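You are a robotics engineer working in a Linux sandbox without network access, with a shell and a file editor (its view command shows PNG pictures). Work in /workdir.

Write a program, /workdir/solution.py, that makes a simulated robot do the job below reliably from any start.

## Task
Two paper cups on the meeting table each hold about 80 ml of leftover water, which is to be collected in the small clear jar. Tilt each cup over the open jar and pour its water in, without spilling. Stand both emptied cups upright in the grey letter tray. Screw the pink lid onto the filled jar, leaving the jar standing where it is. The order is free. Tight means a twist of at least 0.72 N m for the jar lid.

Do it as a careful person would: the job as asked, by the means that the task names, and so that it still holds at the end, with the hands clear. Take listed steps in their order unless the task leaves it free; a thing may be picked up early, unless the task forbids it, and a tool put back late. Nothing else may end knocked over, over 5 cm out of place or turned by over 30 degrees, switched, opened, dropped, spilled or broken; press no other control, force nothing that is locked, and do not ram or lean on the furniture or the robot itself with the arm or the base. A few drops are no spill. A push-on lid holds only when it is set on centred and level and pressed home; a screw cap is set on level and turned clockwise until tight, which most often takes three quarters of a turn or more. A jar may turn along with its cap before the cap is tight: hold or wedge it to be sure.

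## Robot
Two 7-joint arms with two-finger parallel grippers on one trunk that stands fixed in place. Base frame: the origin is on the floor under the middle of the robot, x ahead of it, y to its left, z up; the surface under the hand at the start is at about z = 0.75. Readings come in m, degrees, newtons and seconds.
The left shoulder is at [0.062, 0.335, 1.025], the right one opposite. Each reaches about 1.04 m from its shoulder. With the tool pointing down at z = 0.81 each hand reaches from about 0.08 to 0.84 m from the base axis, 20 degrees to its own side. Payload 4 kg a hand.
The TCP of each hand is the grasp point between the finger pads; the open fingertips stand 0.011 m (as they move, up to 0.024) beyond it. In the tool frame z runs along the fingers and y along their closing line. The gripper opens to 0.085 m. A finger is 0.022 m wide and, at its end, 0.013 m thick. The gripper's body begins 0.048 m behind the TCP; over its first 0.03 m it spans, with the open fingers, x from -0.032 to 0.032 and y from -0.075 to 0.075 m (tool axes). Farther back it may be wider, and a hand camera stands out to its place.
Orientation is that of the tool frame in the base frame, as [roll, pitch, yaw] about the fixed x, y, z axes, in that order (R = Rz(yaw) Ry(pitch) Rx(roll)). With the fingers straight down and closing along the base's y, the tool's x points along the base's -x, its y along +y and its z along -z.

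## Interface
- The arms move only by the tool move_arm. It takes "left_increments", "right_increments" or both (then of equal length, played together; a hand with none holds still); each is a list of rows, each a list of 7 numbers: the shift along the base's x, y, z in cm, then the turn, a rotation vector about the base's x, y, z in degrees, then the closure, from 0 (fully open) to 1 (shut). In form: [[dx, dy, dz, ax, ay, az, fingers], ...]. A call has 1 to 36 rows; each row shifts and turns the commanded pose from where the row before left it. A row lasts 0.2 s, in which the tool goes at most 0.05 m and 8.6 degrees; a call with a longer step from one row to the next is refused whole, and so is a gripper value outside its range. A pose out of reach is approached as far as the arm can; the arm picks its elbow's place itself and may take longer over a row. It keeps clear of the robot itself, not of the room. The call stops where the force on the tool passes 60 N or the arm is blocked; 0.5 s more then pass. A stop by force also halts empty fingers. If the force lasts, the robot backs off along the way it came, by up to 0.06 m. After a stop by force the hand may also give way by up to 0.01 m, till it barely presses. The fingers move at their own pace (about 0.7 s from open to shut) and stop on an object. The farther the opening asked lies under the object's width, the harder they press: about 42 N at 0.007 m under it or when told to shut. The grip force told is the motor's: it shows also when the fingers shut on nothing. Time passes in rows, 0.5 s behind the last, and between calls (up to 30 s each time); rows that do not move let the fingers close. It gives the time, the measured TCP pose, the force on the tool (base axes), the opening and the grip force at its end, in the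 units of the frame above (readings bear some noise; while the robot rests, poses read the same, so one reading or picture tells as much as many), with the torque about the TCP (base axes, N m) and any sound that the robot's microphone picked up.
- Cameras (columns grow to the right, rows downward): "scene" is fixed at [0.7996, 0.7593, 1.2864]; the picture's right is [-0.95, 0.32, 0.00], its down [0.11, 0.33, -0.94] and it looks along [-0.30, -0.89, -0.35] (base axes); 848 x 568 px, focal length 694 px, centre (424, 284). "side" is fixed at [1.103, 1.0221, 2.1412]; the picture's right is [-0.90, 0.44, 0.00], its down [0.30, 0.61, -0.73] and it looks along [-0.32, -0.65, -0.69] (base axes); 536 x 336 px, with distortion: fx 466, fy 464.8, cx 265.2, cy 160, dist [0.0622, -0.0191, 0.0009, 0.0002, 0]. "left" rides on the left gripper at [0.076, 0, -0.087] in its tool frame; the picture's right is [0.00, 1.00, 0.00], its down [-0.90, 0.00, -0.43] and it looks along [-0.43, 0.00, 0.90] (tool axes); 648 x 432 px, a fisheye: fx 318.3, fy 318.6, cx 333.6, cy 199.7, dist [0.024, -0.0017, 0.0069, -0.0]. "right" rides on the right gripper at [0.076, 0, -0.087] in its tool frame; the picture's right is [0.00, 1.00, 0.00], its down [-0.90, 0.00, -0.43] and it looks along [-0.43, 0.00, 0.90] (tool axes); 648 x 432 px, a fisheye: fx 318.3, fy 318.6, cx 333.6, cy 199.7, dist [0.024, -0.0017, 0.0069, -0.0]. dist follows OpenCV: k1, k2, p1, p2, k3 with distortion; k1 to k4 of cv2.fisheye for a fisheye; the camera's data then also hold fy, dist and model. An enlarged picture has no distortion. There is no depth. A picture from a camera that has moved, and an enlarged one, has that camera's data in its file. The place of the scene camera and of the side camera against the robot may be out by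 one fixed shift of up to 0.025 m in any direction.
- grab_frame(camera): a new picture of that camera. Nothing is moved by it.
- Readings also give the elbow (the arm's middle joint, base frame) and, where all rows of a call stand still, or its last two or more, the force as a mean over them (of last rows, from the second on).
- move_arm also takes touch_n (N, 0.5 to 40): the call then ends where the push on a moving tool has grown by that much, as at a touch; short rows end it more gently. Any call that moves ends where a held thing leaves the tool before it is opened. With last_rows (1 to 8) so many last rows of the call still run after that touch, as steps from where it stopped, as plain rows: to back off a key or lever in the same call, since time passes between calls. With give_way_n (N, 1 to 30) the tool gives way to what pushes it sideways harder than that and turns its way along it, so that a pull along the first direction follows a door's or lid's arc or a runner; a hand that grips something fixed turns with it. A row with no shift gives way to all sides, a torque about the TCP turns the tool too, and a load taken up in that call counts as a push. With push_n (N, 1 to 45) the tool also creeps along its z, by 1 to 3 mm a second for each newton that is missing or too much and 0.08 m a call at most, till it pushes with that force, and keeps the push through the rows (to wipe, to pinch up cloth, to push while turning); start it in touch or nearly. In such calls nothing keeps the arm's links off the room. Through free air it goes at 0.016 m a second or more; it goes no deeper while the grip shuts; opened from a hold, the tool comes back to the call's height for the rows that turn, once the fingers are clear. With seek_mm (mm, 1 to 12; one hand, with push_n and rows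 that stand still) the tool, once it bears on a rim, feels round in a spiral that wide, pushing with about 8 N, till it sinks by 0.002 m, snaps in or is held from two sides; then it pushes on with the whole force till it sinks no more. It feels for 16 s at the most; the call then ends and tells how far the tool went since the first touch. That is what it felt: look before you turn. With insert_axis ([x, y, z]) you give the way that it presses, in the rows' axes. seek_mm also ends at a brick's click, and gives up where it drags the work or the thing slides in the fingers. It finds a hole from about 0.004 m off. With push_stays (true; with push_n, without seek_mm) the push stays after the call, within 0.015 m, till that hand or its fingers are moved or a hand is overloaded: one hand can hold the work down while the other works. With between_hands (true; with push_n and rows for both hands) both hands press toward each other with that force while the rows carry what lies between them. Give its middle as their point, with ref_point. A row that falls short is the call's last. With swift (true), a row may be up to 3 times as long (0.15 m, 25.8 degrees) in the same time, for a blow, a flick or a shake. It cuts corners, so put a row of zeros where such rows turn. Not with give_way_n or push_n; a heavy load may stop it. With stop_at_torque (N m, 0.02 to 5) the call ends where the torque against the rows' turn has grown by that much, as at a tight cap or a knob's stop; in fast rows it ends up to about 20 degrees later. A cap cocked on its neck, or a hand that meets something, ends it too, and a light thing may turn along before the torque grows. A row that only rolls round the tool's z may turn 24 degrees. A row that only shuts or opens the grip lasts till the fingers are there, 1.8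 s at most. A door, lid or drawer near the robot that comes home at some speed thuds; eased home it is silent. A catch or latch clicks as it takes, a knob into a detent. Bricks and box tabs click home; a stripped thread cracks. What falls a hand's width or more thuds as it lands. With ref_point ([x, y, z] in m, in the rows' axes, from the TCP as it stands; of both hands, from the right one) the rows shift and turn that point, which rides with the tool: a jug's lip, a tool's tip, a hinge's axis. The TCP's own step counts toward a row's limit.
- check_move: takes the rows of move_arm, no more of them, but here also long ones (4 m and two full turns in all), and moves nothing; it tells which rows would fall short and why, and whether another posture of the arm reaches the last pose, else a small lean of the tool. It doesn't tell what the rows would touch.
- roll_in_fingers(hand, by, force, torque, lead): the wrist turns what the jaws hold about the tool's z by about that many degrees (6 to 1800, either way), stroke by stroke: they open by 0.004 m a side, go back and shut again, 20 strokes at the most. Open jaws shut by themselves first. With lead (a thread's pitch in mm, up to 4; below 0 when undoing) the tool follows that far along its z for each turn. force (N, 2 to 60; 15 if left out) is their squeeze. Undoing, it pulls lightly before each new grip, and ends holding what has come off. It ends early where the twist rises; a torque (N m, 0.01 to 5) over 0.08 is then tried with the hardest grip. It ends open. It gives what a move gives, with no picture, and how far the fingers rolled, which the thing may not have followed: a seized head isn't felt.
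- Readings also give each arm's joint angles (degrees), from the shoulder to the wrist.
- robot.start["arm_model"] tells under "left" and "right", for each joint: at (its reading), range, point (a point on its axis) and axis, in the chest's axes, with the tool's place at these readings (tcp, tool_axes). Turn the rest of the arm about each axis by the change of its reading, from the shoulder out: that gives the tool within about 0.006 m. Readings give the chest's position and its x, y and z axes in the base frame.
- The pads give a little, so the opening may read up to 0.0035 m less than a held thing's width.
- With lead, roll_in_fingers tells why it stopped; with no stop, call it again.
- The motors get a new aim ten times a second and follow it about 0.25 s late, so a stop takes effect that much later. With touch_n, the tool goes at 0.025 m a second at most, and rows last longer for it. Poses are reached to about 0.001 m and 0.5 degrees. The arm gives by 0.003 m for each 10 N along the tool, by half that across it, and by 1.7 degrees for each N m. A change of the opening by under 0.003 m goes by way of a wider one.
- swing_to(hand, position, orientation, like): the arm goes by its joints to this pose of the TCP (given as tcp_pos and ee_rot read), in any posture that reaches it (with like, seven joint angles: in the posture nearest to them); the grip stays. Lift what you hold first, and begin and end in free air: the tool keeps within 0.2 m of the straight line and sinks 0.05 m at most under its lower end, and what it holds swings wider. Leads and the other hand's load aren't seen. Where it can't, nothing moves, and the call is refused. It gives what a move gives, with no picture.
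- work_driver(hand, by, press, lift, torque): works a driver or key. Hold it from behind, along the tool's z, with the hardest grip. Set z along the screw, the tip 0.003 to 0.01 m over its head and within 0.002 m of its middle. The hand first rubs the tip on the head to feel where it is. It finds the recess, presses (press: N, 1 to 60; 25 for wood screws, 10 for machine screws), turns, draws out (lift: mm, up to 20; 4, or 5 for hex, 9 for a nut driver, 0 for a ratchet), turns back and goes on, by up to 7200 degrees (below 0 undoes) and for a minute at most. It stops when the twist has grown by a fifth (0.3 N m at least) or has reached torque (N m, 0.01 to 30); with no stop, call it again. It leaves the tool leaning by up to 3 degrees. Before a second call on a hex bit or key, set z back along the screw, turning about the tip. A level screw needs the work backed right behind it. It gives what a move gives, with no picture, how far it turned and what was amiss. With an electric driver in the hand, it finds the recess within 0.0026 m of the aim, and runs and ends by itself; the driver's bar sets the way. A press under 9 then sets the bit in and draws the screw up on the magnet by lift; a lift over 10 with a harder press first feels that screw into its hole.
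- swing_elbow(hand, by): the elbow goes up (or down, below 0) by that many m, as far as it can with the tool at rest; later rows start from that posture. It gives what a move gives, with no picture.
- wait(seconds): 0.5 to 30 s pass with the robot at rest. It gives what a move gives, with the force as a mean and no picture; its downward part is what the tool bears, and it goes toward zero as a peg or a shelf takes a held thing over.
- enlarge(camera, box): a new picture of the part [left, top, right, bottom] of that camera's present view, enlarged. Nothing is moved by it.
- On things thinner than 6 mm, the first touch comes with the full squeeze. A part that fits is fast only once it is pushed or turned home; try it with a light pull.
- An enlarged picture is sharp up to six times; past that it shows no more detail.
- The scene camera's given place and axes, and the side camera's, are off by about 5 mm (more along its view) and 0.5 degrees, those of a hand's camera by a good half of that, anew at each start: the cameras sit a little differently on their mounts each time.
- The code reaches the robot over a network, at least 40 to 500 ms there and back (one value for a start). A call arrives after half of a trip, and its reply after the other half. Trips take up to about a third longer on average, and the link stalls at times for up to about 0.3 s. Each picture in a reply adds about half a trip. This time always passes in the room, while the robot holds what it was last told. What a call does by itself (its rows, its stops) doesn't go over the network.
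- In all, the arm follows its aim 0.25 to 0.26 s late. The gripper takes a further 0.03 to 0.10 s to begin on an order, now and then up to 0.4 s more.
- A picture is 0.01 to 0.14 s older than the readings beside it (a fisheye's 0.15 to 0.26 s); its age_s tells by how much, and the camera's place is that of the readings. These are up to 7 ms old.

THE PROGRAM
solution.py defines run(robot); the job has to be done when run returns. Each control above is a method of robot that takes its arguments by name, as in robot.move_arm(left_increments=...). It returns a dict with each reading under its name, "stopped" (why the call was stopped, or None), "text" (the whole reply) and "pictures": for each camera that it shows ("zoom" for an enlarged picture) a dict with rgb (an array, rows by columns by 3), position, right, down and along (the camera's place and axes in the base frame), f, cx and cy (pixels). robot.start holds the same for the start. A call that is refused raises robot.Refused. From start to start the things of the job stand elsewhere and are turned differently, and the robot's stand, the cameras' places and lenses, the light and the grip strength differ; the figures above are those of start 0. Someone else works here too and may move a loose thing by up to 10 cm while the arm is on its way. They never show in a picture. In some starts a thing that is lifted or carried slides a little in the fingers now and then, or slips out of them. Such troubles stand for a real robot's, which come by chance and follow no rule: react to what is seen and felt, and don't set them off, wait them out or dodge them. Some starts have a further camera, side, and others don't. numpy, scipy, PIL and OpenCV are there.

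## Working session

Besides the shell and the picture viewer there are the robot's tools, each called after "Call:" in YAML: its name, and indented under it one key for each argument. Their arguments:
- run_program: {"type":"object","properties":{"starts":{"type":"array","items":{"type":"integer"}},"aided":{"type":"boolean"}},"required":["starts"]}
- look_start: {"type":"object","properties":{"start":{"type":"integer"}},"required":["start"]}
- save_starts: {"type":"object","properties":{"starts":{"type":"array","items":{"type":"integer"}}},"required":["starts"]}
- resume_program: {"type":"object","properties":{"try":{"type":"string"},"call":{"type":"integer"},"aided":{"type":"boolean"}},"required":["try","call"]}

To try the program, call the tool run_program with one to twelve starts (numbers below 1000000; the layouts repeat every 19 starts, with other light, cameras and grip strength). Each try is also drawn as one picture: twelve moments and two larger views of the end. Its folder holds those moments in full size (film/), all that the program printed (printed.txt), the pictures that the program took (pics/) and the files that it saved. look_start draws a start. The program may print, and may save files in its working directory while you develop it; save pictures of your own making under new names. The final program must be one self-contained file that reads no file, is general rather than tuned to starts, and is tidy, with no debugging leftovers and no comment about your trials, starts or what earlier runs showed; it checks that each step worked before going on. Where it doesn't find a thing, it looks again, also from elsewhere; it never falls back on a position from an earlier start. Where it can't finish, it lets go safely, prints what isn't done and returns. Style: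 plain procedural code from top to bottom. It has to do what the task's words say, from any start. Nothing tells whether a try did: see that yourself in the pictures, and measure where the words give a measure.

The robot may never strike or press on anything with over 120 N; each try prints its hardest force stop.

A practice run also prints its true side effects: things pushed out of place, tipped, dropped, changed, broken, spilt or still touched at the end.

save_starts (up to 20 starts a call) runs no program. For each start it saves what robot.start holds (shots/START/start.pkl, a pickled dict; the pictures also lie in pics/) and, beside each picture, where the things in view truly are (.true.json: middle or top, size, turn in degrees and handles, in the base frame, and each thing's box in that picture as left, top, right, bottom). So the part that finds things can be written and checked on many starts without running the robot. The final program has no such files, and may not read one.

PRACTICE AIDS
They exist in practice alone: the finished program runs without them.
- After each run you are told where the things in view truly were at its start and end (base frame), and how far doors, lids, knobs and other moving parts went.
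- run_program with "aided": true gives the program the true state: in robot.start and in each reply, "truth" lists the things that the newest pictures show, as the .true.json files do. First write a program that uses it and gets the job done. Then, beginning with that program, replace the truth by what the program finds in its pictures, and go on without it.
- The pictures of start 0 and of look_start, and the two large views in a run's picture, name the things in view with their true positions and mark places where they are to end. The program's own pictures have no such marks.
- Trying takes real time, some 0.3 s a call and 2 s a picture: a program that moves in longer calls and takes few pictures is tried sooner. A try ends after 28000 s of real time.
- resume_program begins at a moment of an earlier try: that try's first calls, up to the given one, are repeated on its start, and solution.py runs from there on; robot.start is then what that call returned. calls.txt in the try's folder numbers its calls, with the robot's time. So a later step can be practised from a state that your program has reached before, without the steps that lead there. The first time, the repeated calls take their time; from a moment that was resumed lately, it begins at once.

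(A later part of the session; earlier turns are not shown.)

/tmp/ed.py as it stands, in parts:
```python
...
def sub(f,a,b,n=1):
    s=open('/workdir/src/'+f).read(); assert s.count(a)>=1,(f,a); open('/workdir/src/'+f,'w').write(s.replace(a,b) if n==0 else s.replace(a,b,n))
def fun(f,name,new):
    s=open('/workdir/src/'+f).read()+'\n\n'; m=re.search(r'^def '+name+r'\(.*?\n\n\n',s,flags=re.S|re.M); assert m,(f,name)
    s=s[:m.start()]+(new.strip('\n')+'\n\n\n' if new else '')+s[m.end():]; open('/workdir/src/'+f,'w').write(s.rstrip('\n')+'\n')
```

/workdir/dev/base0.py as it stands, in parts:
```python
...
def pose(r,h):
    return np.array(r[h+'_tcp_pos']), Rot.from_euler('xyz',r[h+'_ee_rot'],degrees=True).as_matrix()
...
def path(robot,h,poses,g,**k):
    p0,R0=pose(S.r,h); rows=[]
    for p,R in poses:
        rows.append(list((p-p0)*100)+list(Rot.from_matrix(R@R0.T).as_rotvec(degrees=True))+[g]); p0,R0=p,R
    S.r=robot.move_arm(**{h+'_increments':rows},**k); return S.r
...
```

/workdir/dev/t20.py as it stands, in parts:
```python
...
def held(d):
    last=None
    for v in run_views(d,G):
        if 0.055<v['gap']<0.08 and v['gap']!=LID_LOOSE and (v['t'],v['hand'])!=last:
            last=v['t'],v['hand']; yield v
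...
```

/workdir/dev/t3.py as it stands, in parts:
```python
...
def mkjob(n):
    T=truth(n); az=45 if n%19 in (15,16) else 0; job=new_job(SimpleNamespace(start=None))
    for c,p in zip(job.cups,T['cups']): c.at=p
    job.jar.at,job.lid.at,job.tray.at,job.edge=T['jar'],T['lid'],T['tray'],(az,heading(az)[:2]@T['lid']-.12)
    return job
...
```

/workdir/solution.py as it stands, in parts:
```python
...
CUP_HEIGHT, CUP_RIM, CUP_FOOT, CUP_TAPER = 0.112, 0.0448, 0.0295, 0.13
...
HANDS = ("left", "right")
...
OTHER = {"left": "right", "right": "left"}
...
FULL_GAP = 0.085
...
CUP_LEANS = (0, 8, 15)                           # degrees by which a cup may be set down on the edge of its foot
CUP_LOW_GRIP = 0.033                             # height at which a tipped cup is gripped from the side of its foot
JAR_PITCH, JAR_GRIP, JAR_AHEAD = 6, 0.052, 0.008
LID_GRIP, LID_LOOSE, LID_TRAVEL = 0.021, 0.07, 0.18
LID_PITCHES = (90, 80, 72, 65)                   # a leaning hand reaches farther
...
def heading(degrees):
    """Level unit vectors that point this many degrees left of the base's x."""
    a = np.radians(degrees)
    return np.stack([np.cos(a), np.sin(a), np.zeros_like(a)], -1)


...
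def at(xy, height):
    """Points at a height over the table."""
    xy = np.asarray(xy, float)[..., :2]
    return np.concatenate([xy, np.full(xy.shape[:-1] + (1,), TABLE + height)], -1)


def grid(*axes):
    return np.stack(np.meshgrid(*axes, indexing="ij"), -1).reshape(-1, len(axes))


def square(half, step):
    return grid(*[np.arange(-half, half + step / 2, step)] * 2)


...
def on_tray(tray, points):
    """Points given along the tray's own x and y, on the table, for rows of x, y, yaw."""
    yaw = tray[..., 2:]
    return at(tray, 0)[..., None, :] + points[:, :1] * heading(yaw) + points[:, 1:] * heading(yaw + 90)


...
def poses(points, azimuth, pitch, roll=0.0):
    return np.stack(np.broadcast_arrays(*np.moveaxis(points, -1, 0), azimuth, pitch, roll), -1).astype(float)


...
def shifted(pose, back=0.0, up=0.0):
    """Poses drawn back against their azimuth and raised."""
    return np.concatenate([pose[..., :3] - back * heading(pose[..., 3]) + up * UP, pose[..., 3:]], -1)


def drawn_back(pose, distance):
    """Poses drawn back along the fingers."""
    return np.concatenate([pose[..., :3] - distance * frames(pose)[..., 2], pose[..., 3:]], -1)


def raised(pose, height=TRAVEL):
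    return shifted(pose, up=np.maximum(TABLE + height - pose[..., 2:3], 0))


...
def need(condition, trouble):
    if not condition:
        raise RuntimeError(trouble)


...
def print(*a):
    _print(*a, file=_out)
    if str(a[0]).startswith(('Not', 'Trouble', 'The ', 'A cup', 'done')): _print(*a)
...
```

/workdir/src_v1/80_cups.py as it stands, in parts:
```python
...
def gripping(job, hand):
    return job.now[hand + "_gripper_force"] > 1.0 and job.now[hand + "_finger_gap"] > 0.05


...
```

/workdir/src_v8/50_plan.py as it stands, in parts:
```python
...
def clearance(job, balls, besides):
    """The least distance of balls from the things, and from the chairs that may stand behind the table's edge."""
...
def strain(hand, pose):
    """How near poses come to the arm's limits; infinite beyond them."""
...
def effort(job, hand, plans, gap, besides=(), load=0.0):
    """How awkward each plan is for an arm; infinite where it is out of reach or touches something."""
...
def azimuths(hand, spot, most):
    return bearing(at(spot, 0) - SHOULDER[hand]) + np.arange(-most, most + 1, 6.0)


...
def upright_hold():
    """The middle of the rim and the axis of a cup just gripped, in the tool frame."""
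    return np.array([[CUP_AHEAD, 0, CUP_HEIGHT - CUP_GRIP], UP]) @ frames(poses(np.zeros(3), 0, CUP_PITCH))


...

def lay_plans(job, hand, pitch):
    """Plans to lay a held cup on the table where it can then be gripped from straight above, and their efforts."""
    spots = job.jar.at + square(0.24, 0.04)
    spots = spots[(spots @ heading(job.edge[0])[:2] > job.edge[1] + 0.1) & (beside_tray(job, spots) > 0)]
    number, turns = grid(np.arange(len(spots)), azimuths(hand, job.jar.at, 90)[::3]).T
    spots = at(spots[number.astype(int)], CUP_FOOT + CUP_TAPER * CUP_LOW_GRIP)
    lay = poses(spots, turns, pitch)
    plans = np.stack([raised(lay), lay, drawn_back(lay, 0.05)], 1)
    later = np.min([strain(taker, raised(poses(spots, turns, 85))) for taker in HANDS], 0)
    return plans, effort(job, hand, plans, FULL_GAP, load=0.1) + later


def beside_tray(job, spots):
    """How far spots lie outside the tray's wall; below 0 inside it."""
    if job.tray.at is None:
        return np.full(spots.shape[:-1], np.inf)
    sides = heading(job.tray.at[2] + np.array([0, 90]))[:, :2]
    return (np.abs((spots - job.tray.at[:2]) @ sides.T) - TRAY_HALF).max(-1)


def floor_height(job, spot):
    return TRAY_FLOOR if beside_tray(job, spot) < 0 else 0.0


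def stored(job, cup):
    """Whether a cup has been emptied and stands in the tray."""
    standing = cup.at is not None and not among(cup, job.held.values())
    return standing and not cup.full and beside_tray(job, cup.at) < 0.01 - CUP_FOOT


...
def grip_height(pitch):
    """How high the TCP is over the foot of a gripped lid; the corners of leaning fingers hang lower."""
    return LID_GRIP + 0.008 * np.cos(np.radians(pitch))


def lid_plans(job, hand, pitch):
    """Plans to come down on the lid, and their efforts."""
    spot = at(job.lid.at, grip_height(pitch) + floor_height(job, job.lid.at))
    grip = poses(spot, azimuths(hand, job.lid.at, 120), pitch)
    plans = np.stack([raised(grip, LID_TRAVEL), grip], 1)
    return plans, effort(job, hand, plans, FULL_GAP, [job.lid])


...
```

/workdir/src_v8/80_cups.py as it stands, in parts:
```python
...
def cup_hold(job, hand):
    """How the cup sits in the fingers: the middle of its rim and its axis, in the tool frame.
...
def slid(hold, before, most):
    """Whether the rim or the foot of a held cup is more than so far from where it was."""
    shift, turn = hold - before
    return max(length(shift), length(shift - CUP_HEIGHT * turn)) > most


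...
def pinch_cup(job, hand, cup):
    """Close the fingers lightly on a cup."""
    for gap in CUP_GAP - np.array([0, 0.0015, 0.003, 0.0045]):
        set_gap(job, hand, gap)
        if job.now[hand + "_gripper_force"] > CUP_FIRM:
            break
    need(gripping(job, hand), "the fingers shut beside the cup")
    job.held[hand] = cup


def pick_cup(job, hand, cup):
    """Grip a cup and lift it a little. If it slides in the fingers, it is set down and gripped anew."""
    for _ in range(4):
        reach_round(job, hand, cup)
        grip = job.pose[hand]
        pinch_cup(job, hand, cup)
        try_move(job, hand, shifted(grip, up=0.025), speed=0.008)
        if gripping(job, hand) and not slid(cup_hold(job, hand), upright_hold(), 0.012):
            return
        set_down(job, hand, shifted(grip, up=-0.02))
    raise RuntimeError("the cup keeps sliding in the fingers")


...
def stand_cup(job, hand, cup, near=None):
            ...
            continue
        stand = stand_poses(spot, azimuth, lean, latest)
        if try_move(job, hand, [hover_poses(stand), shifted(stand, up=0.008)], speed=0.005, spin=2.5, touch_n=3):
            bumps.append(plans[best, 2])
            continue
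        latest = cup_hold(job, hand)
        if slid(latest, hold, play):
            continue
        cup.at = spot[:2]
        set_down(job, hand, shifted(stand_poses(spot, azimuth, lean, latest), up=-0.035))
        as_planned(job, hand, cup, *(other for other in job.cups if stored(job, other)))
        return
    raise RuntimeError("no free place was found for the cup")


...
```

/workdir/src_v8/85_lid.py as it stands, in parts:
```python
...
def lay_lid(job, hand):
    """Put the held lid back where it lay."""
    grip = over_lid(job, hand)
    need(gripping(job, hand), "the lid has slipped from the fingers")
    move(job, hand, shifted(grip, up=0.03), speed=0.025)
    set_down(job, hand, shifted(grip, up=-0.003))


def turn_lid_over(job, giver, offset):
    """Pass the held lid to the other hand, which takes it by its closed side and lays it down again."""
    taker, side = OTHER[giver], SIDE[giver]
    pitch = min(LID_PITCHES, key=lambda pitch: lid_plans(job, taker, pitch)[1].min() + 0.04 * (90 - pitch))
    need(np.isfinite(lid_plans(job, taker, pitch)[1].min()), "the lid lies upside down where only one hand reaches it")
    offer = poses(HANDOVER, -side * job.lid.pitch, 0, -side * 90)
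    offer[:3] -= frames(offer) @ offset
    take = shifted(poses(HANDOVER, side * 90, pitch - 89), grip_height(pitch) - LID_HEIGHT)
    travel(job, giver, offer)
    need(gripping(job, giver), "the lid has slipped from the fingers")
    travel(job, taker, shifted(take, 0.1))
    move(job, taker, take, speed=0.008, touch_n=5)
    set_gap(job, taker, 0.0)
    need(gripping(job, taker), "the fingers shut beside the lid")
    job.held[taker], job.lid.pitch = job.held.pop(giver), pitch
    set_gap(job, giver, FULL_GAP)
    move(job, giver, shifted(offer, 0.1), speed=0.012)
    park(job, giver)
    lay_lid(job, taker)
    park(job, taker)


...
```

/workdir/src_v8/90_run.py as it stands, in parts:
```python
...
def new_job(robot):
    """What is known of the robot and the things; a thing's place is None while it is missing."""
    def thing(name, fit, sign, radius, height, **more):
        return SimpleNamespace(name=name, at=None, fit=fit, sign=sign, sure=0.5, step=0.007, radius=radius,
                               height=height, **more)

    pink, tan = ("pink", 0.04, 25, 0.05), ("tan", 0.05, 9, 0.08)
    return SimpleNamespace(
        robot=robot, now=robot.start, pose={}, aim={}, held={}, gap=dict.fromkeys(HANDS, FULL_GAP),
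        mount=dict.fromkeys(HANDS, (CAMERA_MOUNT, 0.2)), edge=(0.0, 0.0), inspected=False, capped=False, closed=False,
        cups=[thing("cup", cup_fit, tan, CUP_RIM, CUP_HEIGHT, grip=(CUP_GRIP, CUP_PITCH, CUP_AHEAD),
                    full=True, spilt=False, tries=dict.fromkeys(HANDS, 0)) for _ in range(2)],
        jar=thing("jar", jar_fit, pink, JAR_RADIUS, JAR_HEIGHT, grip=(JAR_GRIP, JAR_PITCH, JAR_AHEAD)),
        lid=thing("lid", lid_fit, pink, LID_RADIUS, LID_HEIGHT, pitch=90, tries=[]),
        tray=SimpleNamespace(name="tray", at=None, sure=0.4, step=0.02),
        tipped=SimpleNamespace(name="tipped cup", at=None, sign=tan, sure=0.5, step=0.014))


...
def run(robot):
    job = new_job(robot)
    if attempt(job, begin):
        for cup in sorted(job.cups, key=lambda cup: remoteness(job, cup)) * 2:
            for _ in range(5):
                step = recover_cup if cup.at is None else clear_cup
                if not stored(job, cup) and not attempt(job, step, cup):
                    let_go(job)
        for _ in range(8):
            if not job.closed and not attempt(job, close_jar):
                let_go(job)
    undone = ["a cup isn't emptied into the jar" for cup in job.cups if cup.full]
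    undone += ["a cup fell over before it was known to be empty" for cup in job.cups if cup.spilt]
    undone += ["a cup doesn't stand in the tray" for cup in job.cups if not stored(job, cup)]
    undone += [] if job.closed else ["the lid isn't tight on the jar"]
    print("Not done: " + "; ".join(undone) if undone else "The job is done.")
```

```bash
cd /workdir && for s in 239 232; do echo == $s; awk '/lid/{if(NR>10)p=1} p' runs/039_start$s/trace.txt | head -24 | cut -c1-170; done; echo == 210; awk '/A cup is poured/{p++} p==1' runs/039_start210/trace.txt | head -30 | cut -c1-170; grep -n "def grip_plans" -A14 final_v1.py; grep -n "placed" final_v1.py
```

```text
== 239
292.9 as_planned True [('lid', array([ 0.6188, -0.05  ]))]
303.3 lid hold [ -0.8  -0.2 -22. ] (array([  0.3,  -0. , -13.4]), 0)
317.1 plan left [  0.65  -0.17   0.8  -65.09   6.     0.  ] effort 0.6 best 0.6
317.1 as_planned True [('jar', array([ 0.6514, -0.177 ]))]
Trouble: the lid has slipped from the fingers
search lid 2 0 [ 0.612 -0.326] 0.76 cpu 0.1
391.9 survey done
404.8 plan right [ 0.61 -0.33  0.77  6.91 80.    0.  ] effort 0.1 best 0.1
404.8 as_planned True [('lid', array([ 0.6152, -0.3291]))]
415.3 lid hold [ -0.4   1.3 -26.7] (array([  1.5,  -0.2, -15.6]), 180)
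Trouble: the lid lies upside down where only one hand reaches it
422.1 plan right [ 0.61 -0.33  0.77  6.48 80.    0.  ] effort 0.1 best 0.1
430.3 STOP right stopped in row 24 (right hand): the force on the tool changed by as much as was asked; the [ 0.614 -0.33   0.773  6.783 80.     0.   ] [0.1, -0.4, -0.5]
462.3 plan right [ 0.61 -0.33  0.77  6.48 72.    0.  ] effort 0.0 best 0.0
462.3 as_planned True [('lid', array([ 0.6147, -0.3281]))]
473.4 lid hold [ -1.1   1.8 -28.1] (array([  1.4,   0.5, -16.1]), 180)
Trouble: the lid lies upside down where only one hand reaches it
479.2 plan right [ 0.61 -0.33  0.77  6.56 72.    0.  ] effort 0.0 best 0.0
487.7 STOP right stopped in row 25 (right hand): the force on the tool changed by as much as was asked; the [ 0.614 -0.329  0.774  6.438 72.     0.   ] [-0.5, 0.4, -0.1]
519.4 plan right [ 0.61 -0.33  0.77  6.56 65.    0.  ] effort 0.1 best 0.1
519.4 as_planned True [('lid', array([ 0.6149, -0.327 ]))]
530.2 lid hold [  0.5   0.7 -29.5] (array([  0.5,   0.2, -17.2]), 180)
Trouble: the lid lies upside down where only one hand reaches it
536.0 plan right [ 0.61 -0.33  0.77  6.67 65.    0.  ] effort 0.1 best 0.1
== 232
307.5 as_planned True [('lid', array([ 0.3689, -0.1997]))]
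318.1 lid hold [ -1.    0.3 -22. ] (array([  0.2,  -0.2, -13.3]), 0)
332.1 plan left [  0.59  -0.09   0.8  -75.04   6.     0.  ] effort 0.9 best 0.9
332.1 as_planned True [('jar', array([ 0.5901, -0.0936]))]
Trouble: the lid has slipped from the fingers
search lid 2 0 [ 0.493 -0.459] 0.75 cpu 0.1
402.8 survey done
415.6 plan right [  0.49  -0.46   0.77 -16.11  80.     0.  ] effort 0.1 best 0.1
415.6 as_planned True [('lid', array([ 0.4903, -0.4599]))]
426.0 lid hold [  0.    0.5 -25.3] (array([  1. ,   0.2, -15. ]), 180)
Trouble: the lid lies upside down where only one hand reaches it
431.8 plan right [  0.49  -0.46   0.77 -16.17  80.     0.  ] effort 0.2 best 0.2
440.0 STOP right stopped in row 24 (right hand): the force on the tool changed by as much as was asked; the [  0.49   -0.459   0.773 -16.017  80.      0.   ] [-0.4, -0.6,
471.9 plan right [  0.49  -0.46   0.77 -16.17  90.     0.  ] effort 0.1 best 0.1
471.9 as_planned True [('lid', array([ 0.49, -0.46]))]
482.6 lid hold [ -1.7   0.1 -23.7] (array([  0.5,   0.7, -12.9]), 180)
Trouble: the lid lies upside down where only one hand reaches it
488.4 plan right [  0.49  -0.46   0.77 -16.12  90.     0.  ] effort 0.1 best 0.1
496.7 STOP right stopped in row 24 (right hand): the force on the tool changed by as much as was asked; the [  0.49   -0.458   0.771 -16.1    90.      0.   ] [0.1, -0.7, 
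530.6 plan right [ 0.49 -0.46  0.77 19.88 72.    0.  ] effort 0.4 best 0.4
530.6 as_planned True [('lid', array([ 0.4909, -0.458 ]))]
541.3 lid hold [ -0.1   0.4 -25.9] (array([  0.7,  -0.2, -16. ]), 180)
Trouble: the lid lies upside down where only one hand reaches it
547.0 plan right [ 0.49 -0.46  0.77 19.94 72.    0.  ] effort 0.4 best 0.4
== 210
A cup is poured out: it got 0.59 N lighter.
126.6 hold right [ 2.6 -0.3 -1.4] lean 12.0 fit 0.63 grip 0.0698 6.2
      true (array([ 4. , -0.8, -9.4]), 2) pitch/roll [13.  0.]
126.6 hold right [ 2.8  0.1 -1.8] lean 12.8 fit 0.63 grip 0.0698 6.2
      true (array([ 4. , -0.8, -9.4]), 2) pitch/roll [13.  0.]
139.9 plan right [ 0.94 -0.04  0.97 21.61 20.78  0.  ] effort 5.2 best 5.2
139.9 as_planned True []
Trouble: the cup has slipped from the fingers
Trouble: the cup has slipped from the fingers
search cup 2 0 [0.906 0.071] 0.66 cpu 0.1
search tipped cup 2 0 [   1.084    0.676 -165.462   48.165] 0.34 cpu 1.8
156.2 survey done
172.0 plan right [  0.63  -0.43   0.81 -57.74  14.     0.  ] effort 1.0 best 1.0
172.0 as_planned True [('cup', array([ 0.6314, -0.4334]))]
182.1 hold right [ 2.9 -0.4 -3.1] lean 11.1 fit 0.7 grip 0.0697 4.2
      true (array([ 0.4, -0.2, -9. ]), 3) pitch/roll [14.  0.]
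182.1 hold right [ 2.8 -0.3 -2.9] lean 10.9 fit 0.69 grip 0.0697 4.2
      true (array([ 0.4, -0.2, -9. ]), 3) pitch/roll [14.  0.]
192.7 plan right [  0.69   0.12   0.91  21.86  10.91 110.95] effort 0.2 best 0.2
192.7 hold right [11.1  0.  -2.5] lean 6.3 fit 0.75 grip 0.0697 3.9
      true (array([ 4.7, -0.8, -9.5]), 4) pitch/roll [11.  0.]
197.1 as_planned True [('jar', array([0.696 , 0.0902]))]
202.6 hold right [10.6 -0.5 -1.7] lean 6.4 fit 0.75 grip 0.0697 4.5
      true (array([ 4.9, -0.4, -8.5]), 40) pitch/roll [ 6. 40.]
205.5 hold right [10.9 -0.3 -2.1] lean 6.3 fit 0.79 grip 0.0697 4.2
      true (array([ 5.1,  0.5, -8.7]), 54) pitch/roll [ 6. 54.]
weight 0.78
469:def grip_plans(job, hand, thing):
470-    """Plans to come down behind a cup or the jar and put the open fingers round it, and their efforts."""
471-    turns, leans = grid(azimuths(hand, thing.at, 120), CUP_LEANS if floor_height(job, thing.at) else [0]).T
472-    grip = grip_poses(job, thing, turns, leans)
473-    before = shifted(grip, 0.08, 0.03 + 0.001 * leans[:, None])
474-    plans = np.stack([raised(before), before, grip], 1)
475-    besides = [thing, job.lid] if thing is job.jar else [thing]
476-    return plans, effort(job, hand, plans, FULL_GAP, besides) + strain(hand, raised(grip)) + 0.15 * leans
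477-
478-
479-def upright_hold():
480-    """The middle of the rim and the axis of a cup just gripped, in the tool frame."""
481-    return np.array([[CUP_AHEAD, 0, CUP_HEIGHT - CUP_GRIP], UP]) @ frames(poses(np.zeros(3), 0, CUP_PITCH))
482-
483-
331:    def placed(rows):
336:        middle, axis = placed(rows)
345:    middle, axis = placed(best[None])
555:    return not cup.full and cup.placed and cup.at is not None and beside_tray(job, cup.at) < 0.01 - CUP_FOOT
785:    """A new view from a hand's camera, placed by the hand's reading and by where the view shows the pads."""
976:        job.held[hand], cup.placed = cup, False
1048:        cup.at, cup.placed = spot[:2], True
1262:                    full=True, placed=False, tries=dict.fromkeys(HANDS, 0)) for _ in range(2)],
```

View /workdir/runs/039_start232/film.png

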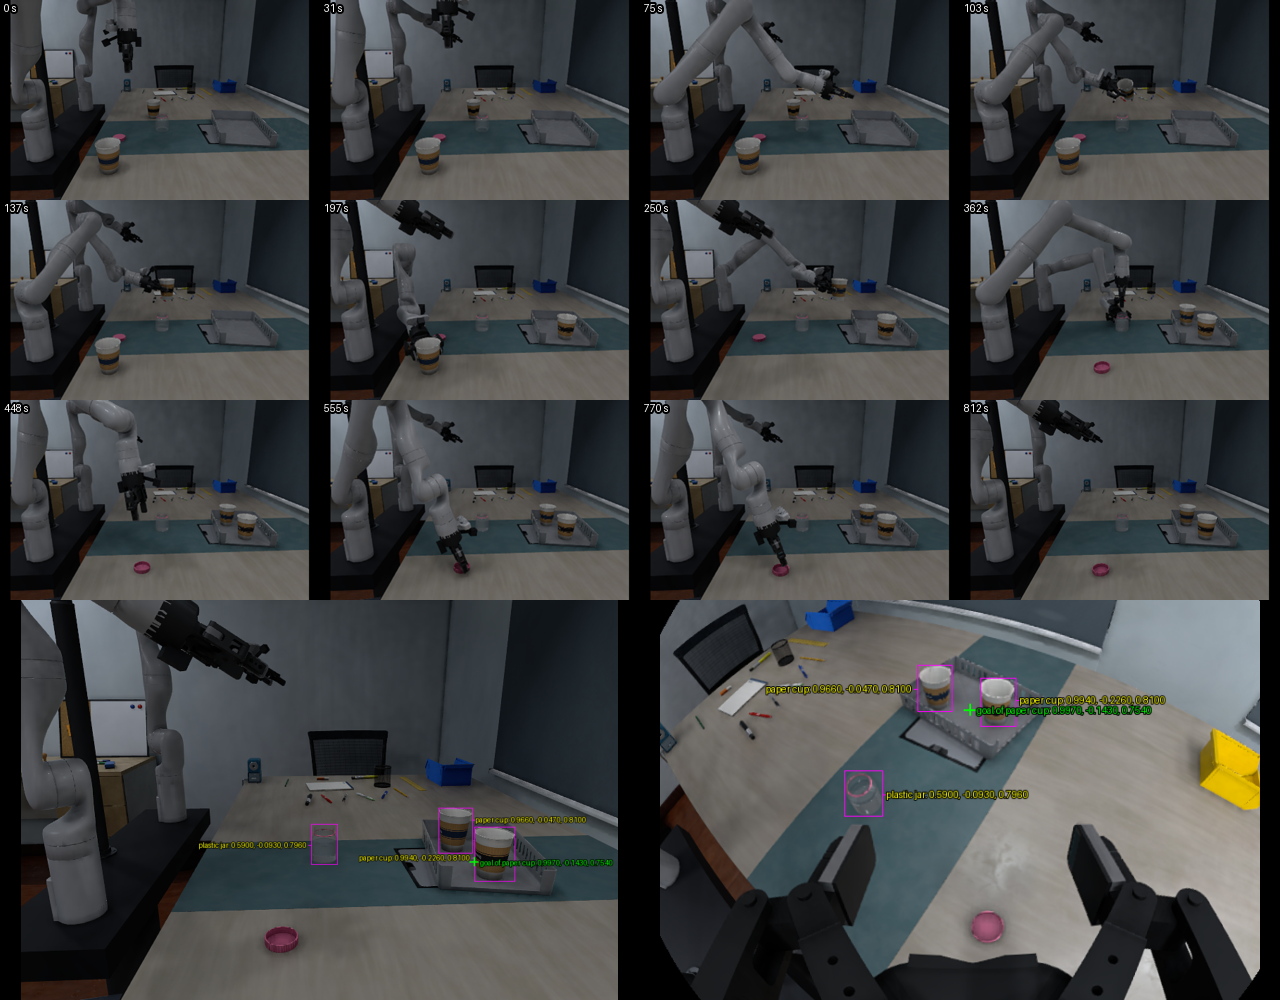

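```bash
cd /workdir && grep -n "def grip_poses" -A6 final_v1.py; grep -n "def reach_round" -A15 final_v1.py; cat dev/chaos.py dev/chaos2.py; grep -n "lid_plans\|grip_poses\|upright_hold" src/*.py | cut -c1-170
```

```text
462:def grip_poses(job, thing, azimuth, lean):
463-    """The poses of the fingers round a cup or the jar. A hand that leans more keeps farther back, clear of the rim."""
464-    height, pitch, ahead = thing.grip
465-    spot = at(thing.at, height + floor_height(job, thing.at))
466-    return poses(spot - (ahead + 0.0007 * np.asarray(lean)[..., None]) * heading(azimuth), azimuth, pitch + lean)
467-
468-
892:def reach_round(job, hand, thing):
893-    """Put the open fingers round a cup or the jar, looking at it from above and from close by."""
894-    for _ in range(6):
895-        plans, efforts = grip_plans(job, hand, thing)
896-        plan = plans[choose(job, hand, plans, efforts)]
897-        if as_planned(job, hand, thing):
898-            move(job, hand, plan[1], speed=0.025)
899-            if stays(job, hand, thing):
900-                grip = grip_poses(job, thing, plan[2, 3], plan[2, 4] - thing.grip[1])
901-                move(job, hand, [grip + 0.7 * (plan[1] - plan[2]), grip], speed=0.012)
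902-                return
903-    raise RuntimeError(f"the {thing.name} wasn't found in one place for long enough")
904-
905-
906-def leave(job, hand, thing):
907-    """Draw the open fingers back from a standing thing, starting low enough that a cup's rim can't hang on them."""

# ---- fault injection (development only)
_rng = np.random.default_rng()
_done = set()
def _once(key):
    if key in _done: return False
    _done.add(key); return True
def _nudge(job, thing, key):
    if _once(key):
        a, r = _rng.uniform(0, 6.283), _rng.uniform(.04, .1)
        thing.at = thing.at + np.r_[r * np.cos(a), r * np.sin(a), [_rng.uniform(-10, 10)] * (len(thing.at) - 2)]
        print(job.now['t'], 'CHAOS', key, thing.at.round(3))
def _pre(name, act):
    f = globals()[name]
    def g(job, *a, **k):
        act(job, *a); return f(job, *a, **k)
    globals()[name] = g
_pre('pick_cup', lambda job, hand, cup: _nudge(job, cup, 'cup%d' % id(cup)))
_pre('pour', lambda job, hand, cup: _nudge(job, job.jar, 'jar%d' % id(cup)))
def _tray(job, hand, cup, near=None):
    _nudge(job, job.tray, 'tray')
_pre('stand_cup', _tray)
_pre('pick_lid', lambda job, hand, pitch: _nudge(job, job.lid, 'lid'))
def _hj(job, hand):
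    need(not _once('holdfail'), 'CHAOS hold')
    _nudge(job, job.jar, 'jarhold')
_pre('hold_jar', _hj)
_sl = screw_lid
def screw_lid(job, hand, foot, turns, pitch):
    if _once('screw'):
        move(job, hand, poses(foot + (grip_height(pitch) - .002) * UP, turns[0] - 24, pitch)); need(False, 'CHAOS screw')
    _sl(job, hand, foot, turns, pitch)

# ---- fault injection (development only): skip the cups, turn the lid upside down first
_hs = hollow_side_up
_n = [0]
def hollow_side_up(view, foot):
    rings = [arc(foot + LID_HEIGHT * UP, radius, 0, 0, 350, 36) for radius in np.linspace(0.02, 0.032, 25)]
    light = sample(view["light"], project(view, np.array(rings)))
    r = _hs(view, foot); _n[0] += 1
    print('The hollow', np.median((light - np.minimum.accumulate(light))[10:].max(0)).round(2), r)
    return r or _n[0] == 1
def clear_cup(job, cup): pass
src/50_plan.py:113:def grip_poses(job, thing, azimuth):
src/50_plan.py:121:    grip = grip_poses(job, thing, azimuths(hand, thing.at, 120))
src/50_plan.py:128:def upright_hold():
src/50_plan.py:243:    options = [tray_plans(job, hand, later[0], upright_hold()) for hand in (first, OTHER[first])]
src/50_plan.py:258:        pour = pour_plans(job, hand, cup, upright_hold())[1].min(initial=40) if cup.full else 0
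src/50_plan.py:259:        return grip + pour + tray_plans(job, hand, cup, upright_hold())[1].min(initial=20) + 3 * cup.tries[hand]
src/50_plan.py:269:def lid_plans(job, hand, pitch):
src/50_plan.py:301:        pick = 0 if job.capped else lid_plans(job, hand, pitch)[1].min()
src/70_look.py:13:        middle, axis = upright_hold() @ axes.T
src/80_cups.py:13:                grip = grip_poses(job, thing, plan[2, 3])
src/80_cups.py:58:        hold, fit = find_held_cup(look(job, hand), upright_hold(), min(CUP_GIVE * force, CUP_SQUEEZE))
src/80_cups.py:63:    return hold if fit > 0.25 else upright_hold()
src/80_cups.py:75:    need(not slid(hold, upright_hold(), 0.018), "the cup has slid in the fingers")
src/80_cups.py:96:        if gripping(job, hand) and not slid(cup_hold(job, hand), upright_hold(), 0.012):
src/80_cups.py:188:    if cup.full and np.isfinite(pour_plans(job, hand, cup, upright_hold())[1].min()):
src/85_lid.py:15:    plans, efforts = lid_plans(job, hand, job.lid.pitch)
src/85_lid.py:30:    pitch = min(LID_PITCHES, key=lambda pitch: lid_plans(job, taker, pitch)[1].min() + 0.04 * (90 - pitch))
src/85_lid.py:31:    need(np.isfinite(lid_plans(job, taker, pitch)[1].min()), "the lid lies upside down where only one hand reaches it")
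src/85_lid.py:76:    move(job, hand, grip_poses(job, job.jar, job.pose[hand][3]))
```

```bash
cd /workdir && python - <<'E'
import sys
sys.path[:0]=['dev']
from ed import *
fun('50_plan.py','grip_poses','''
def grip_poses(job, thing, azimuth, pitch):
    """The poses of the fingers round a cup or the jar. A steeper hand keeps farther back, clear of the rim."""
    height, usual_pitch, ahead = thing.grip
    grip = poses(at(thing.at, height + floor_height(job, thing.at)), azimuth, pitch)
    return shifted(grip, ahead + 0.0007 * (grip[..., 4:5] - usual_pitch))
''')
fun('50_plan.py','grip_plans','''
def grip_plans(job, hand, thing):
    """Plans to come down behind a cup or the jar and put the open fingers round it, and their efforts."""
    turns, leans = grid(azimuths(hand, thing.at, 120), CUP_LEANS if floor_height(job, thing.at) else [0]).T
    grip = grip_poses(job, thing, turns, thing.grip[1] + leans)
    before = shifted(grip, 0.08, 0.03 + 0.001 * leans[:, None])
    plans = np.stack([raised(before), before, grip], 1)
    besides = [thing, job.lid] if thing is job.jar else [thing]
    return plans, effort(job, hand, plans, FULL_GAP, besides) + strain(hand, raised(grip)) + 0.15 * leans
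''')
sub('80_cups.py','grip_poses(job, thing, plan[2, 3])','grip_poses(job, thing, *plan[2, 3:5])')
sub('85_lid.py','grip_poses(job, job.jar, job.pose[hand][3])','grip_poses(job, job.jar, job.pose[hand][3], JAR_PITCH)')
sub('80_cups.py','''    """Grip a cup and lift it a little. If it slides in the fingers, it is set down and gripped anew."""''','''    """Grip a cup and lift it a little. If a full one slides in the fingers, it is set down and gripped anew."""''')
sub('80_cups.py','if gripping(job, hand) and not slid(cup_hold(job, hand), upright_hold(), 0.012):','if gripping(job, hand) and not (cup.full and slid(cup_hold(job, hand), upright_hold(), 0.012)):')
fun('50_plan.py','stored','''
def stored(job, cup):
    """Whether a cup has been emptied and stood in the tray; one that has fallen into it doesn't count."""
    return cup.stood and not cup.full and cup.at is not None and beside_tray(job, cup.at) < 0.01 - CUP_FOOT
''')
sub('80_cups.py','''    job.held[hand] = cup
''','''    job.held[hand], cup.stood = cup, False
''')
sub('80_cups.py','        cup.at = spot[:2]\n','        cup.at, cup.stood = spot[:2], True\n')
sub('90_run.py','full=True, spilt=False, ','full=True, spilt=False, stood=False, ')
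sub('90_run.py','''"a cup doesn't stand in the tray"''','''"a cup hasn't been stood in the tray"''')
# the lid
fun('50_plan.py','lay_plans','''
def free_spots(job, room):
    """Spots on the table round the jar that have this much room on all sides."""
    spots = at(job.jar.at + square(0.24, 0.04), 0)
    on_table = np.minimum(spots @ heading(job.edge[0]) - job.edge[1], beside_tray(job, spots[:, :2]))
    return spots[np.minimum(on_table, clearance(job, (spots[:, None], 0), [])) > room]


def lay_plans(job, hand, pitch):
    """Plans to lay a held cup on the table where it can then be gripped from straight above, and their efforts."""
    spots = free_spots(job, 0.1)
    number, turns = grid(np.arange(len(spots)), azimuths(hand, job.jar.at, 90)[::3]).T
    spots = at(spots[number.astype(int)], CUP_FOOT + CUP_TAPER * CUP_LOW_GRIP)
    lay = poses(spots, turns, pitch)
    plans = np.stack([raised(lay), lay, drawn_back(lay, 0.05)], 1)
    later = np.min([strain(taker, raised(poses(spots, turns, 85))) for taker in HANDS], 0)
    return plans, effort(job, hand, plans, FULL_GAP, load=0.1) + later
''')
fun('50_plan.py','lid_plans','''
def lid_plans(job, hand, spot, pitch):
    """Plans to come down on the lid at a spot, and their efforts."""
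    grip = poses(at(spot, grip_height(pitch) + floor_height(job, spot)), azimuths(hand, spot, 120), pitch)
    plans = np.stack([raised(grip, LID_TRAVEL), grip], 1)
    return plans, effort(job, hand, plans, FULL_GAP, [job.lid]) + 0.04 * (90 - pitch)


def lid_place(job, hand):
    """A free spot for the lid that this hand reaches, and if possible the other one too, and this hand's pitch."""
    def burden(option):
        own, other = (lid_plans(job, side, *option)[1] for side in (hand, OTHER[hand]))
        return own.min() + other.min(initial=10)

    return min(((spot[:2], pitch) for spot in free_spots(job, 0.08) for pitch in LID_PITCHES[::2]), key=burden)
''')
sub('50_plan.py','pick = 0 if job.capped else lid_plans(job, hand, pitch)[1].min()','pick = 0 if job.capped else lid_plans(job, hand, job.lid.at, pitch)[1].min()')
sub('50_plan.py','FULL_GAP, [job.lid]) + 0.04 * (90 - pitch)','FULL_GAP, [job.lid])')
sub('50_plan.py','return own.min() + other.min(initial=10)','return own.min() + other.min(initial=10) + 0.04 * (90 - option[1])')
sub('85_lid.py','lid_plans(job, hand, job.lid.pitch)','lid_plans(job, hand, job.lid.at, job.lid.pitch)')
sub('85_lid.py','''    pitch = min(LID_PITCHES, key=lambda pitch: lid_plans(job, taker, pitch)[1].min() + 0.04 * (90 - pitch))
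    need(np.isfinite(lid_plans(job, taker, pitch)[1].min()), "the lid lies upside down where only one hand reaches it")
''','''    spot, pitch = lid_place(job, taker)
''')
sub('85_lid.py','job.held[taker], job.lid.pitch = job.held.pop(giver), pitch','job.held[taker], job.lid.at, job.lid.pitch = job.held.pop(giver), spot, pitch')
sub('85_lid.py','''"""Put the held lid back where it lay."""''','''"""Put the held lid down at its place on the table."""''')
E
./build.sh final; awk 'length>120' solution.py
cat > dev/t45.py <<'E'
import sys; sys.path[:0]=['dev','.']
from t3 import *
for n in range(19):
    job=mkjob(n); T=job.tray.at
    for c in job.cups: c.at=None
    s=f'{n} jar {job.jar.at}'
    job.held['left']=job.lid
    for h in HANDS:
        t0=time.process_time(); spot,p=lid_place(job,h); s+=f' | {h} {spot} {p} '+' '.join('%.1f'%lid_plans(job,k,spot,p)[1].min() for k in HANDS)+' %.1fs'%(time.process_time()-t0)
    job.held={}
    c=job.cups[0]; ok=[]
    for q in on_tray(T,grid(np.linspace(-.08,.08,5),np.linspace(-.125,.125,7))):
        c.at=q[:2]; ok.append(min(grip_plans(job,h,c)[1].min() for h in HANDS))
    print(s,'| tray grip %.2f'%np.isfinite(ok).mean())
E
python dev/t45.py
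```

```text
1512 solution.py
0 jar [0.5  0.01] | left [0.3  0.01] 90 0.1 0.1 2.2s | right [0.3  0.01] 90 0.1 0.1 1.8s | tray grip 0.94
1 jar [0.69 0.09] | left [ 0.53 -0.03] 90 0.4 0.3 1.3s | right [ 0.53 -0.03] 90 0.4 0.3 0.8s | tray grip 0.49
2 jar [ 0.42 -0.28] | left [ 0.42 -0.04] 90 0.2 0.1 0.9s | right [ 0.42 -0.04] 90 0.2 0.1 0.9s | tray grip 0.71
3 jar [ 0.38 -0.26] | left [ 0.38 -0.02] 90 0.1 0.1 1.1s | right [ 0.38 -0.02] 90 0.1 0.1 1.2s | tray grip 0.60
4 jar [ 0.59 -0.09] | left [ 0.35 -0.01] 90 0.1 0.1 1.7s | right [ 0.35 -0.01] 90 0.1 0.1 1.5s | tray grip 0.66
5 jar [ 0.8  -0.17] | left [ 0.64 -0.01] 72 0.1 0.1 0.6s | right [ 0.64 -0.01] 72 0.1 0.1 1.0s | tray grip 0.26
6 jar [0.56 0.05] | left [ 0.6  -0.11] 72 0.2 0.0 0.8s | right [ 0.6  -0.11] 72 0.2 0.0 0.6s | tray grip 0.51
7 jar [ 0.52 -0.17] | left [0.4  0.03] 90 0.1 0.2 1.0s | right [0.4  0.03] 90 0.1 0.2 1.3s | tray grip 0.94
8 jar [ 0.47 -0.26] | left [ 0.35 -0.02] 90 0.1 0.1 1.3s | right [ 0.35 -0.02] 90 0.1 0.1 1.4s | tray grip 0.94
9 jar [0.67 0.05] | left [ 0.55 -0.07] 72 0.1 0.0 1.1s | right [ 0.55 -0.07] 72 0.1 0.0 0.8s | tray grip 0.54
10 jar [ 0.62 -0.1 ] | left [0.42 0.02] 90 0.1 0.2 1.3s | right [0.42 0.02] 90 0.1 0.2 1.6s | tray grip 0.94
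11 jar [ 0.65 -0.18] | left [0.61 0.02] 72 0.0 0.1 0.7s | right [0.61 0.02] 72 0.0 0.1 0.7s | tray grip 0.37
12 jar [0.67 0.  ] | left [ 0.55 -0.12] 72 0.1 0.0 0.6s | right [ 0.55 -0.12] 72 0.1 0.0 0.7s | tray grip 0.51
13 jar [0.76 0.09] | left [0.6  0.01] 72 0.1 0.1 0.8s | right [0.6  0.01] 72 0.1 0.1 0.9s | tray grip 0.83
14 jar [ 0.78 -0.08] | left [ 0.58 -0.  ] 72 0.0 0.0 1.0s | right [ 0.58 -0.  ] 72 0.0 0.0 0.9s | tray grip 0.63
15 jar [0.54 0.36] | left [0.62 0.2 ] 72 0.0 1.1 1.4s | right [0.62 0.2 ] 72 0.0 1.1 1.1s | tray grip 0.94
16 jar [0.51 0.32] | left [0.63 0.2 ] 72 0.0 1.3 0.2s | right [0.63 0.2 ] 72 0.0 1.3 0.2s | tray grip 0.89
17 jar [ 0.52 -0.27] | left [ 0.4  -0.03] 90 0.2 0.1 1.7s | right [ 0.4  -0.03] 90 0.2 0.1 1.4s | tray grip 0.69
18 jar [0.5  0.02] | left [ 0.38 -0.1 ] 90 0.2 0.2 1.0s | right [ 0.38 -0.1 ] 90 0.2 0.2 1.0s | tray grip 0.91
```

```bash
cd /workdir; ls; wc -l src/*; cat build.sh; cat dev/chaos2.py; echo ------; cat dev/chaos3.py; echo -----; cat dev/chaos.py
```

```text
build.sh
dev
final_v1.py
final_v2.py
final_v3.py
mont.py
pics
runs
shots
solution.py
src
src_dbg
src_v1
src_v2
src_v3
src_v4
src_v5
src_v6
src_v7
src_v8
start0
v
   51 src/00_head.py
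   87 src/10_geom.py
   70 src/20_pics.py
   17 src/30_calib.py
  170 src/40_find.py
  319 src/50_plan.py
  154 src/60_move.py
  150 src/70_look.py
  236 src/80_cups.py
  179 src/85_lid.py
   79 src/90_run.py
 1512 total
#!/bin/sh
cd /workdir; cat src/*.py > solution.py; [ "$1" = final ] || cat dev/trace.py >> solution.py; python -c "import ast;ast.parse(open('solution.py').read())"; wc -l solution.py

# ---- fault injection (development only): skip the cups, turn the lid upside down first
_hs = hollow_side_up
_n = [0]
def hollow_side_up(view, foot):
    rings = [arc(foot + LID_HEIGHT * UP, radius, 0, 0, 350, 36) for radius in np.linspace(0.02, 0.032, 25)]
    light = sample(view["light"], project(view, np.array(rings)))
    r = _hs(view, foot); _n[0] += 1
    print('The hollow', np.median((light - np.minimum.accumulate(light))[10:].max(0)).round(2), r)
    return r or _n[0] == 1
def clear_cup(job, cup): pass
------

# ---- fault injection (development only): push emptied cups over, to practise standing them up
_rng = np.random.default_rng()
def _push_over(job, cup, spread):
    for _ in range(30):
        hand = HANDS[_rng.integers(2)]
        az = bearing(at(cup.at, 0) - SHOULDER[hand]) + _rng.uniform(-spread, spread)
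        end = poses(at(cup.at, 0.098) + 0.012 * heading(az), az, 14)
        plan = np.array([[raised(shifted(end, 0.11)), shifted(end, 0.11), end]])
        if np.isfinite(effort(job, hand, plan, 0.01, [cup])[0]): break
    else:
        print('The chaos finds no way'); return False
    choose(job, hand, plan, np.zeros(1))
    set_gap(job, hand, 0.0)
    move(job, hand, plan[0, 1], speed=0.02)
    try_move(job, hand, plan[0, 2], speed=0.012)
    move(job, hand, raised(shifted(job.pose[hand], 0.02)), speed=0.02)
    set_gap(job, hand, FULL_GAP)
    park(job, hand)
    print('The chaos pushed at', job.now['t'], cup.at.round(3), round(az))
    cup.at = None
    return True
def _work(job, cup):
    fails = 0
    for n in range(7):
        step = recover_cup if cup.at is None else clear_cup
        if not stored(job, cup) and not attempt(job, step, cup):
            let_go(job); fails += 1
            if fails > 2: break
    print('The cup is', 'stored' if stored(job, cup) else 'LOST', job.now['t'])
    return stored(job, cup)
_ft = find_tipped
def find_tipped(*a):
    r = _ft(*a); print('   tipped', r[0].round(3), round(r[1], 2), [(np.round(o['centre'], 3), o.get('tilt')) for o in _truth[0] or [] if 'cup' in o['name'] and o.get('tilt', 0) > 5]); return r
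_wrap('pinch_cup', lambda job, a, r: print(job.now['t'], 'pinch', job.pose[a[0]].round(3), job.now[a[0] + '_finger_gap'], job.now[a[0] + '_gripper_force']))
def run(robot):
    job = new_job(robot)
    begin(job)
    first, second = sorted(job.cups, key=lambda cup: remoteness(job, cup))
    _work(job, first)
    for _ in range(2):
        if stored(job, first) and attempt(job, _push_over, first, 35): _work(job, first)
    if not stored(job, first): return
    try:
        hand = best_hand(job, second)
        pick_cup(job, hand, second); pour(job, hand, second); stand_cup(job, hand, second, second.at); park(job, hand)
        _push_over(job, second, 120)
    except Exception as e:
        print('The chaos failed', e); let_go(job)
    _work(job, second)
def room_for_next(job, cup, spots): return 25 * length(spots[:, :2])
-----

# ---- fault injection (development only)
_rng = np.random.default_rng()
_done = set()
def _once(key):
    if key in _done: return False
    _done.add(key); return True
def _nudge(job, thing, key):
    if _once(key):
        a, r = _rng.uniform(0, 6.283), _rng.uniform(.04, .1)
        thing.at = thing.at + np.r_[r * np.cos(a), r * np.sin(a), [_rng.uniform(-10, 10)] * (len(thing.at) - 2)]
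        print(job.now['t'], 'CHAOS', key, thing.at.round(3))
def _pre(name, act):
    f = globals()[name]
    def g(job, *a, **k):
        act(job, *a); return f(job, *a, **k)
    globals()[name] = g
_pre('pick_cup', lambda job, hand, cup: _nudge(job, cup, 'cup%d' % id(cup)))
_pre('pour', lambda job, hand, cup: _nudge(job, job.jar, 'jar%d' % id(cup)))
def _tray(job, hand, cup, near=None):
    _nudge(job, job.tray, 'tray')
_pre('stand_cup', _tray)
_pre('pick_lid', lambda job, hand, pitch: _nudge(job, job.lid, 'lid'))
def _hj(job, hand):
    need(not _once('holdfail'), 'CHAOS hold')
    _nudge(job, job.jar, 'jarhold')
_pre('hold_jar', _hj)
_sl = screw_lid
def screw_lid(job, hand, foot, turns, pitch):
    if _once('screw'):
        move(job, hand, poses(foot + (grip_height(pitch) - .002) * UP, turns[0] - 24, pitch)); need(False, 'CHAOS screw')
    _sl(job, hand, foot, turns, pitch)
```

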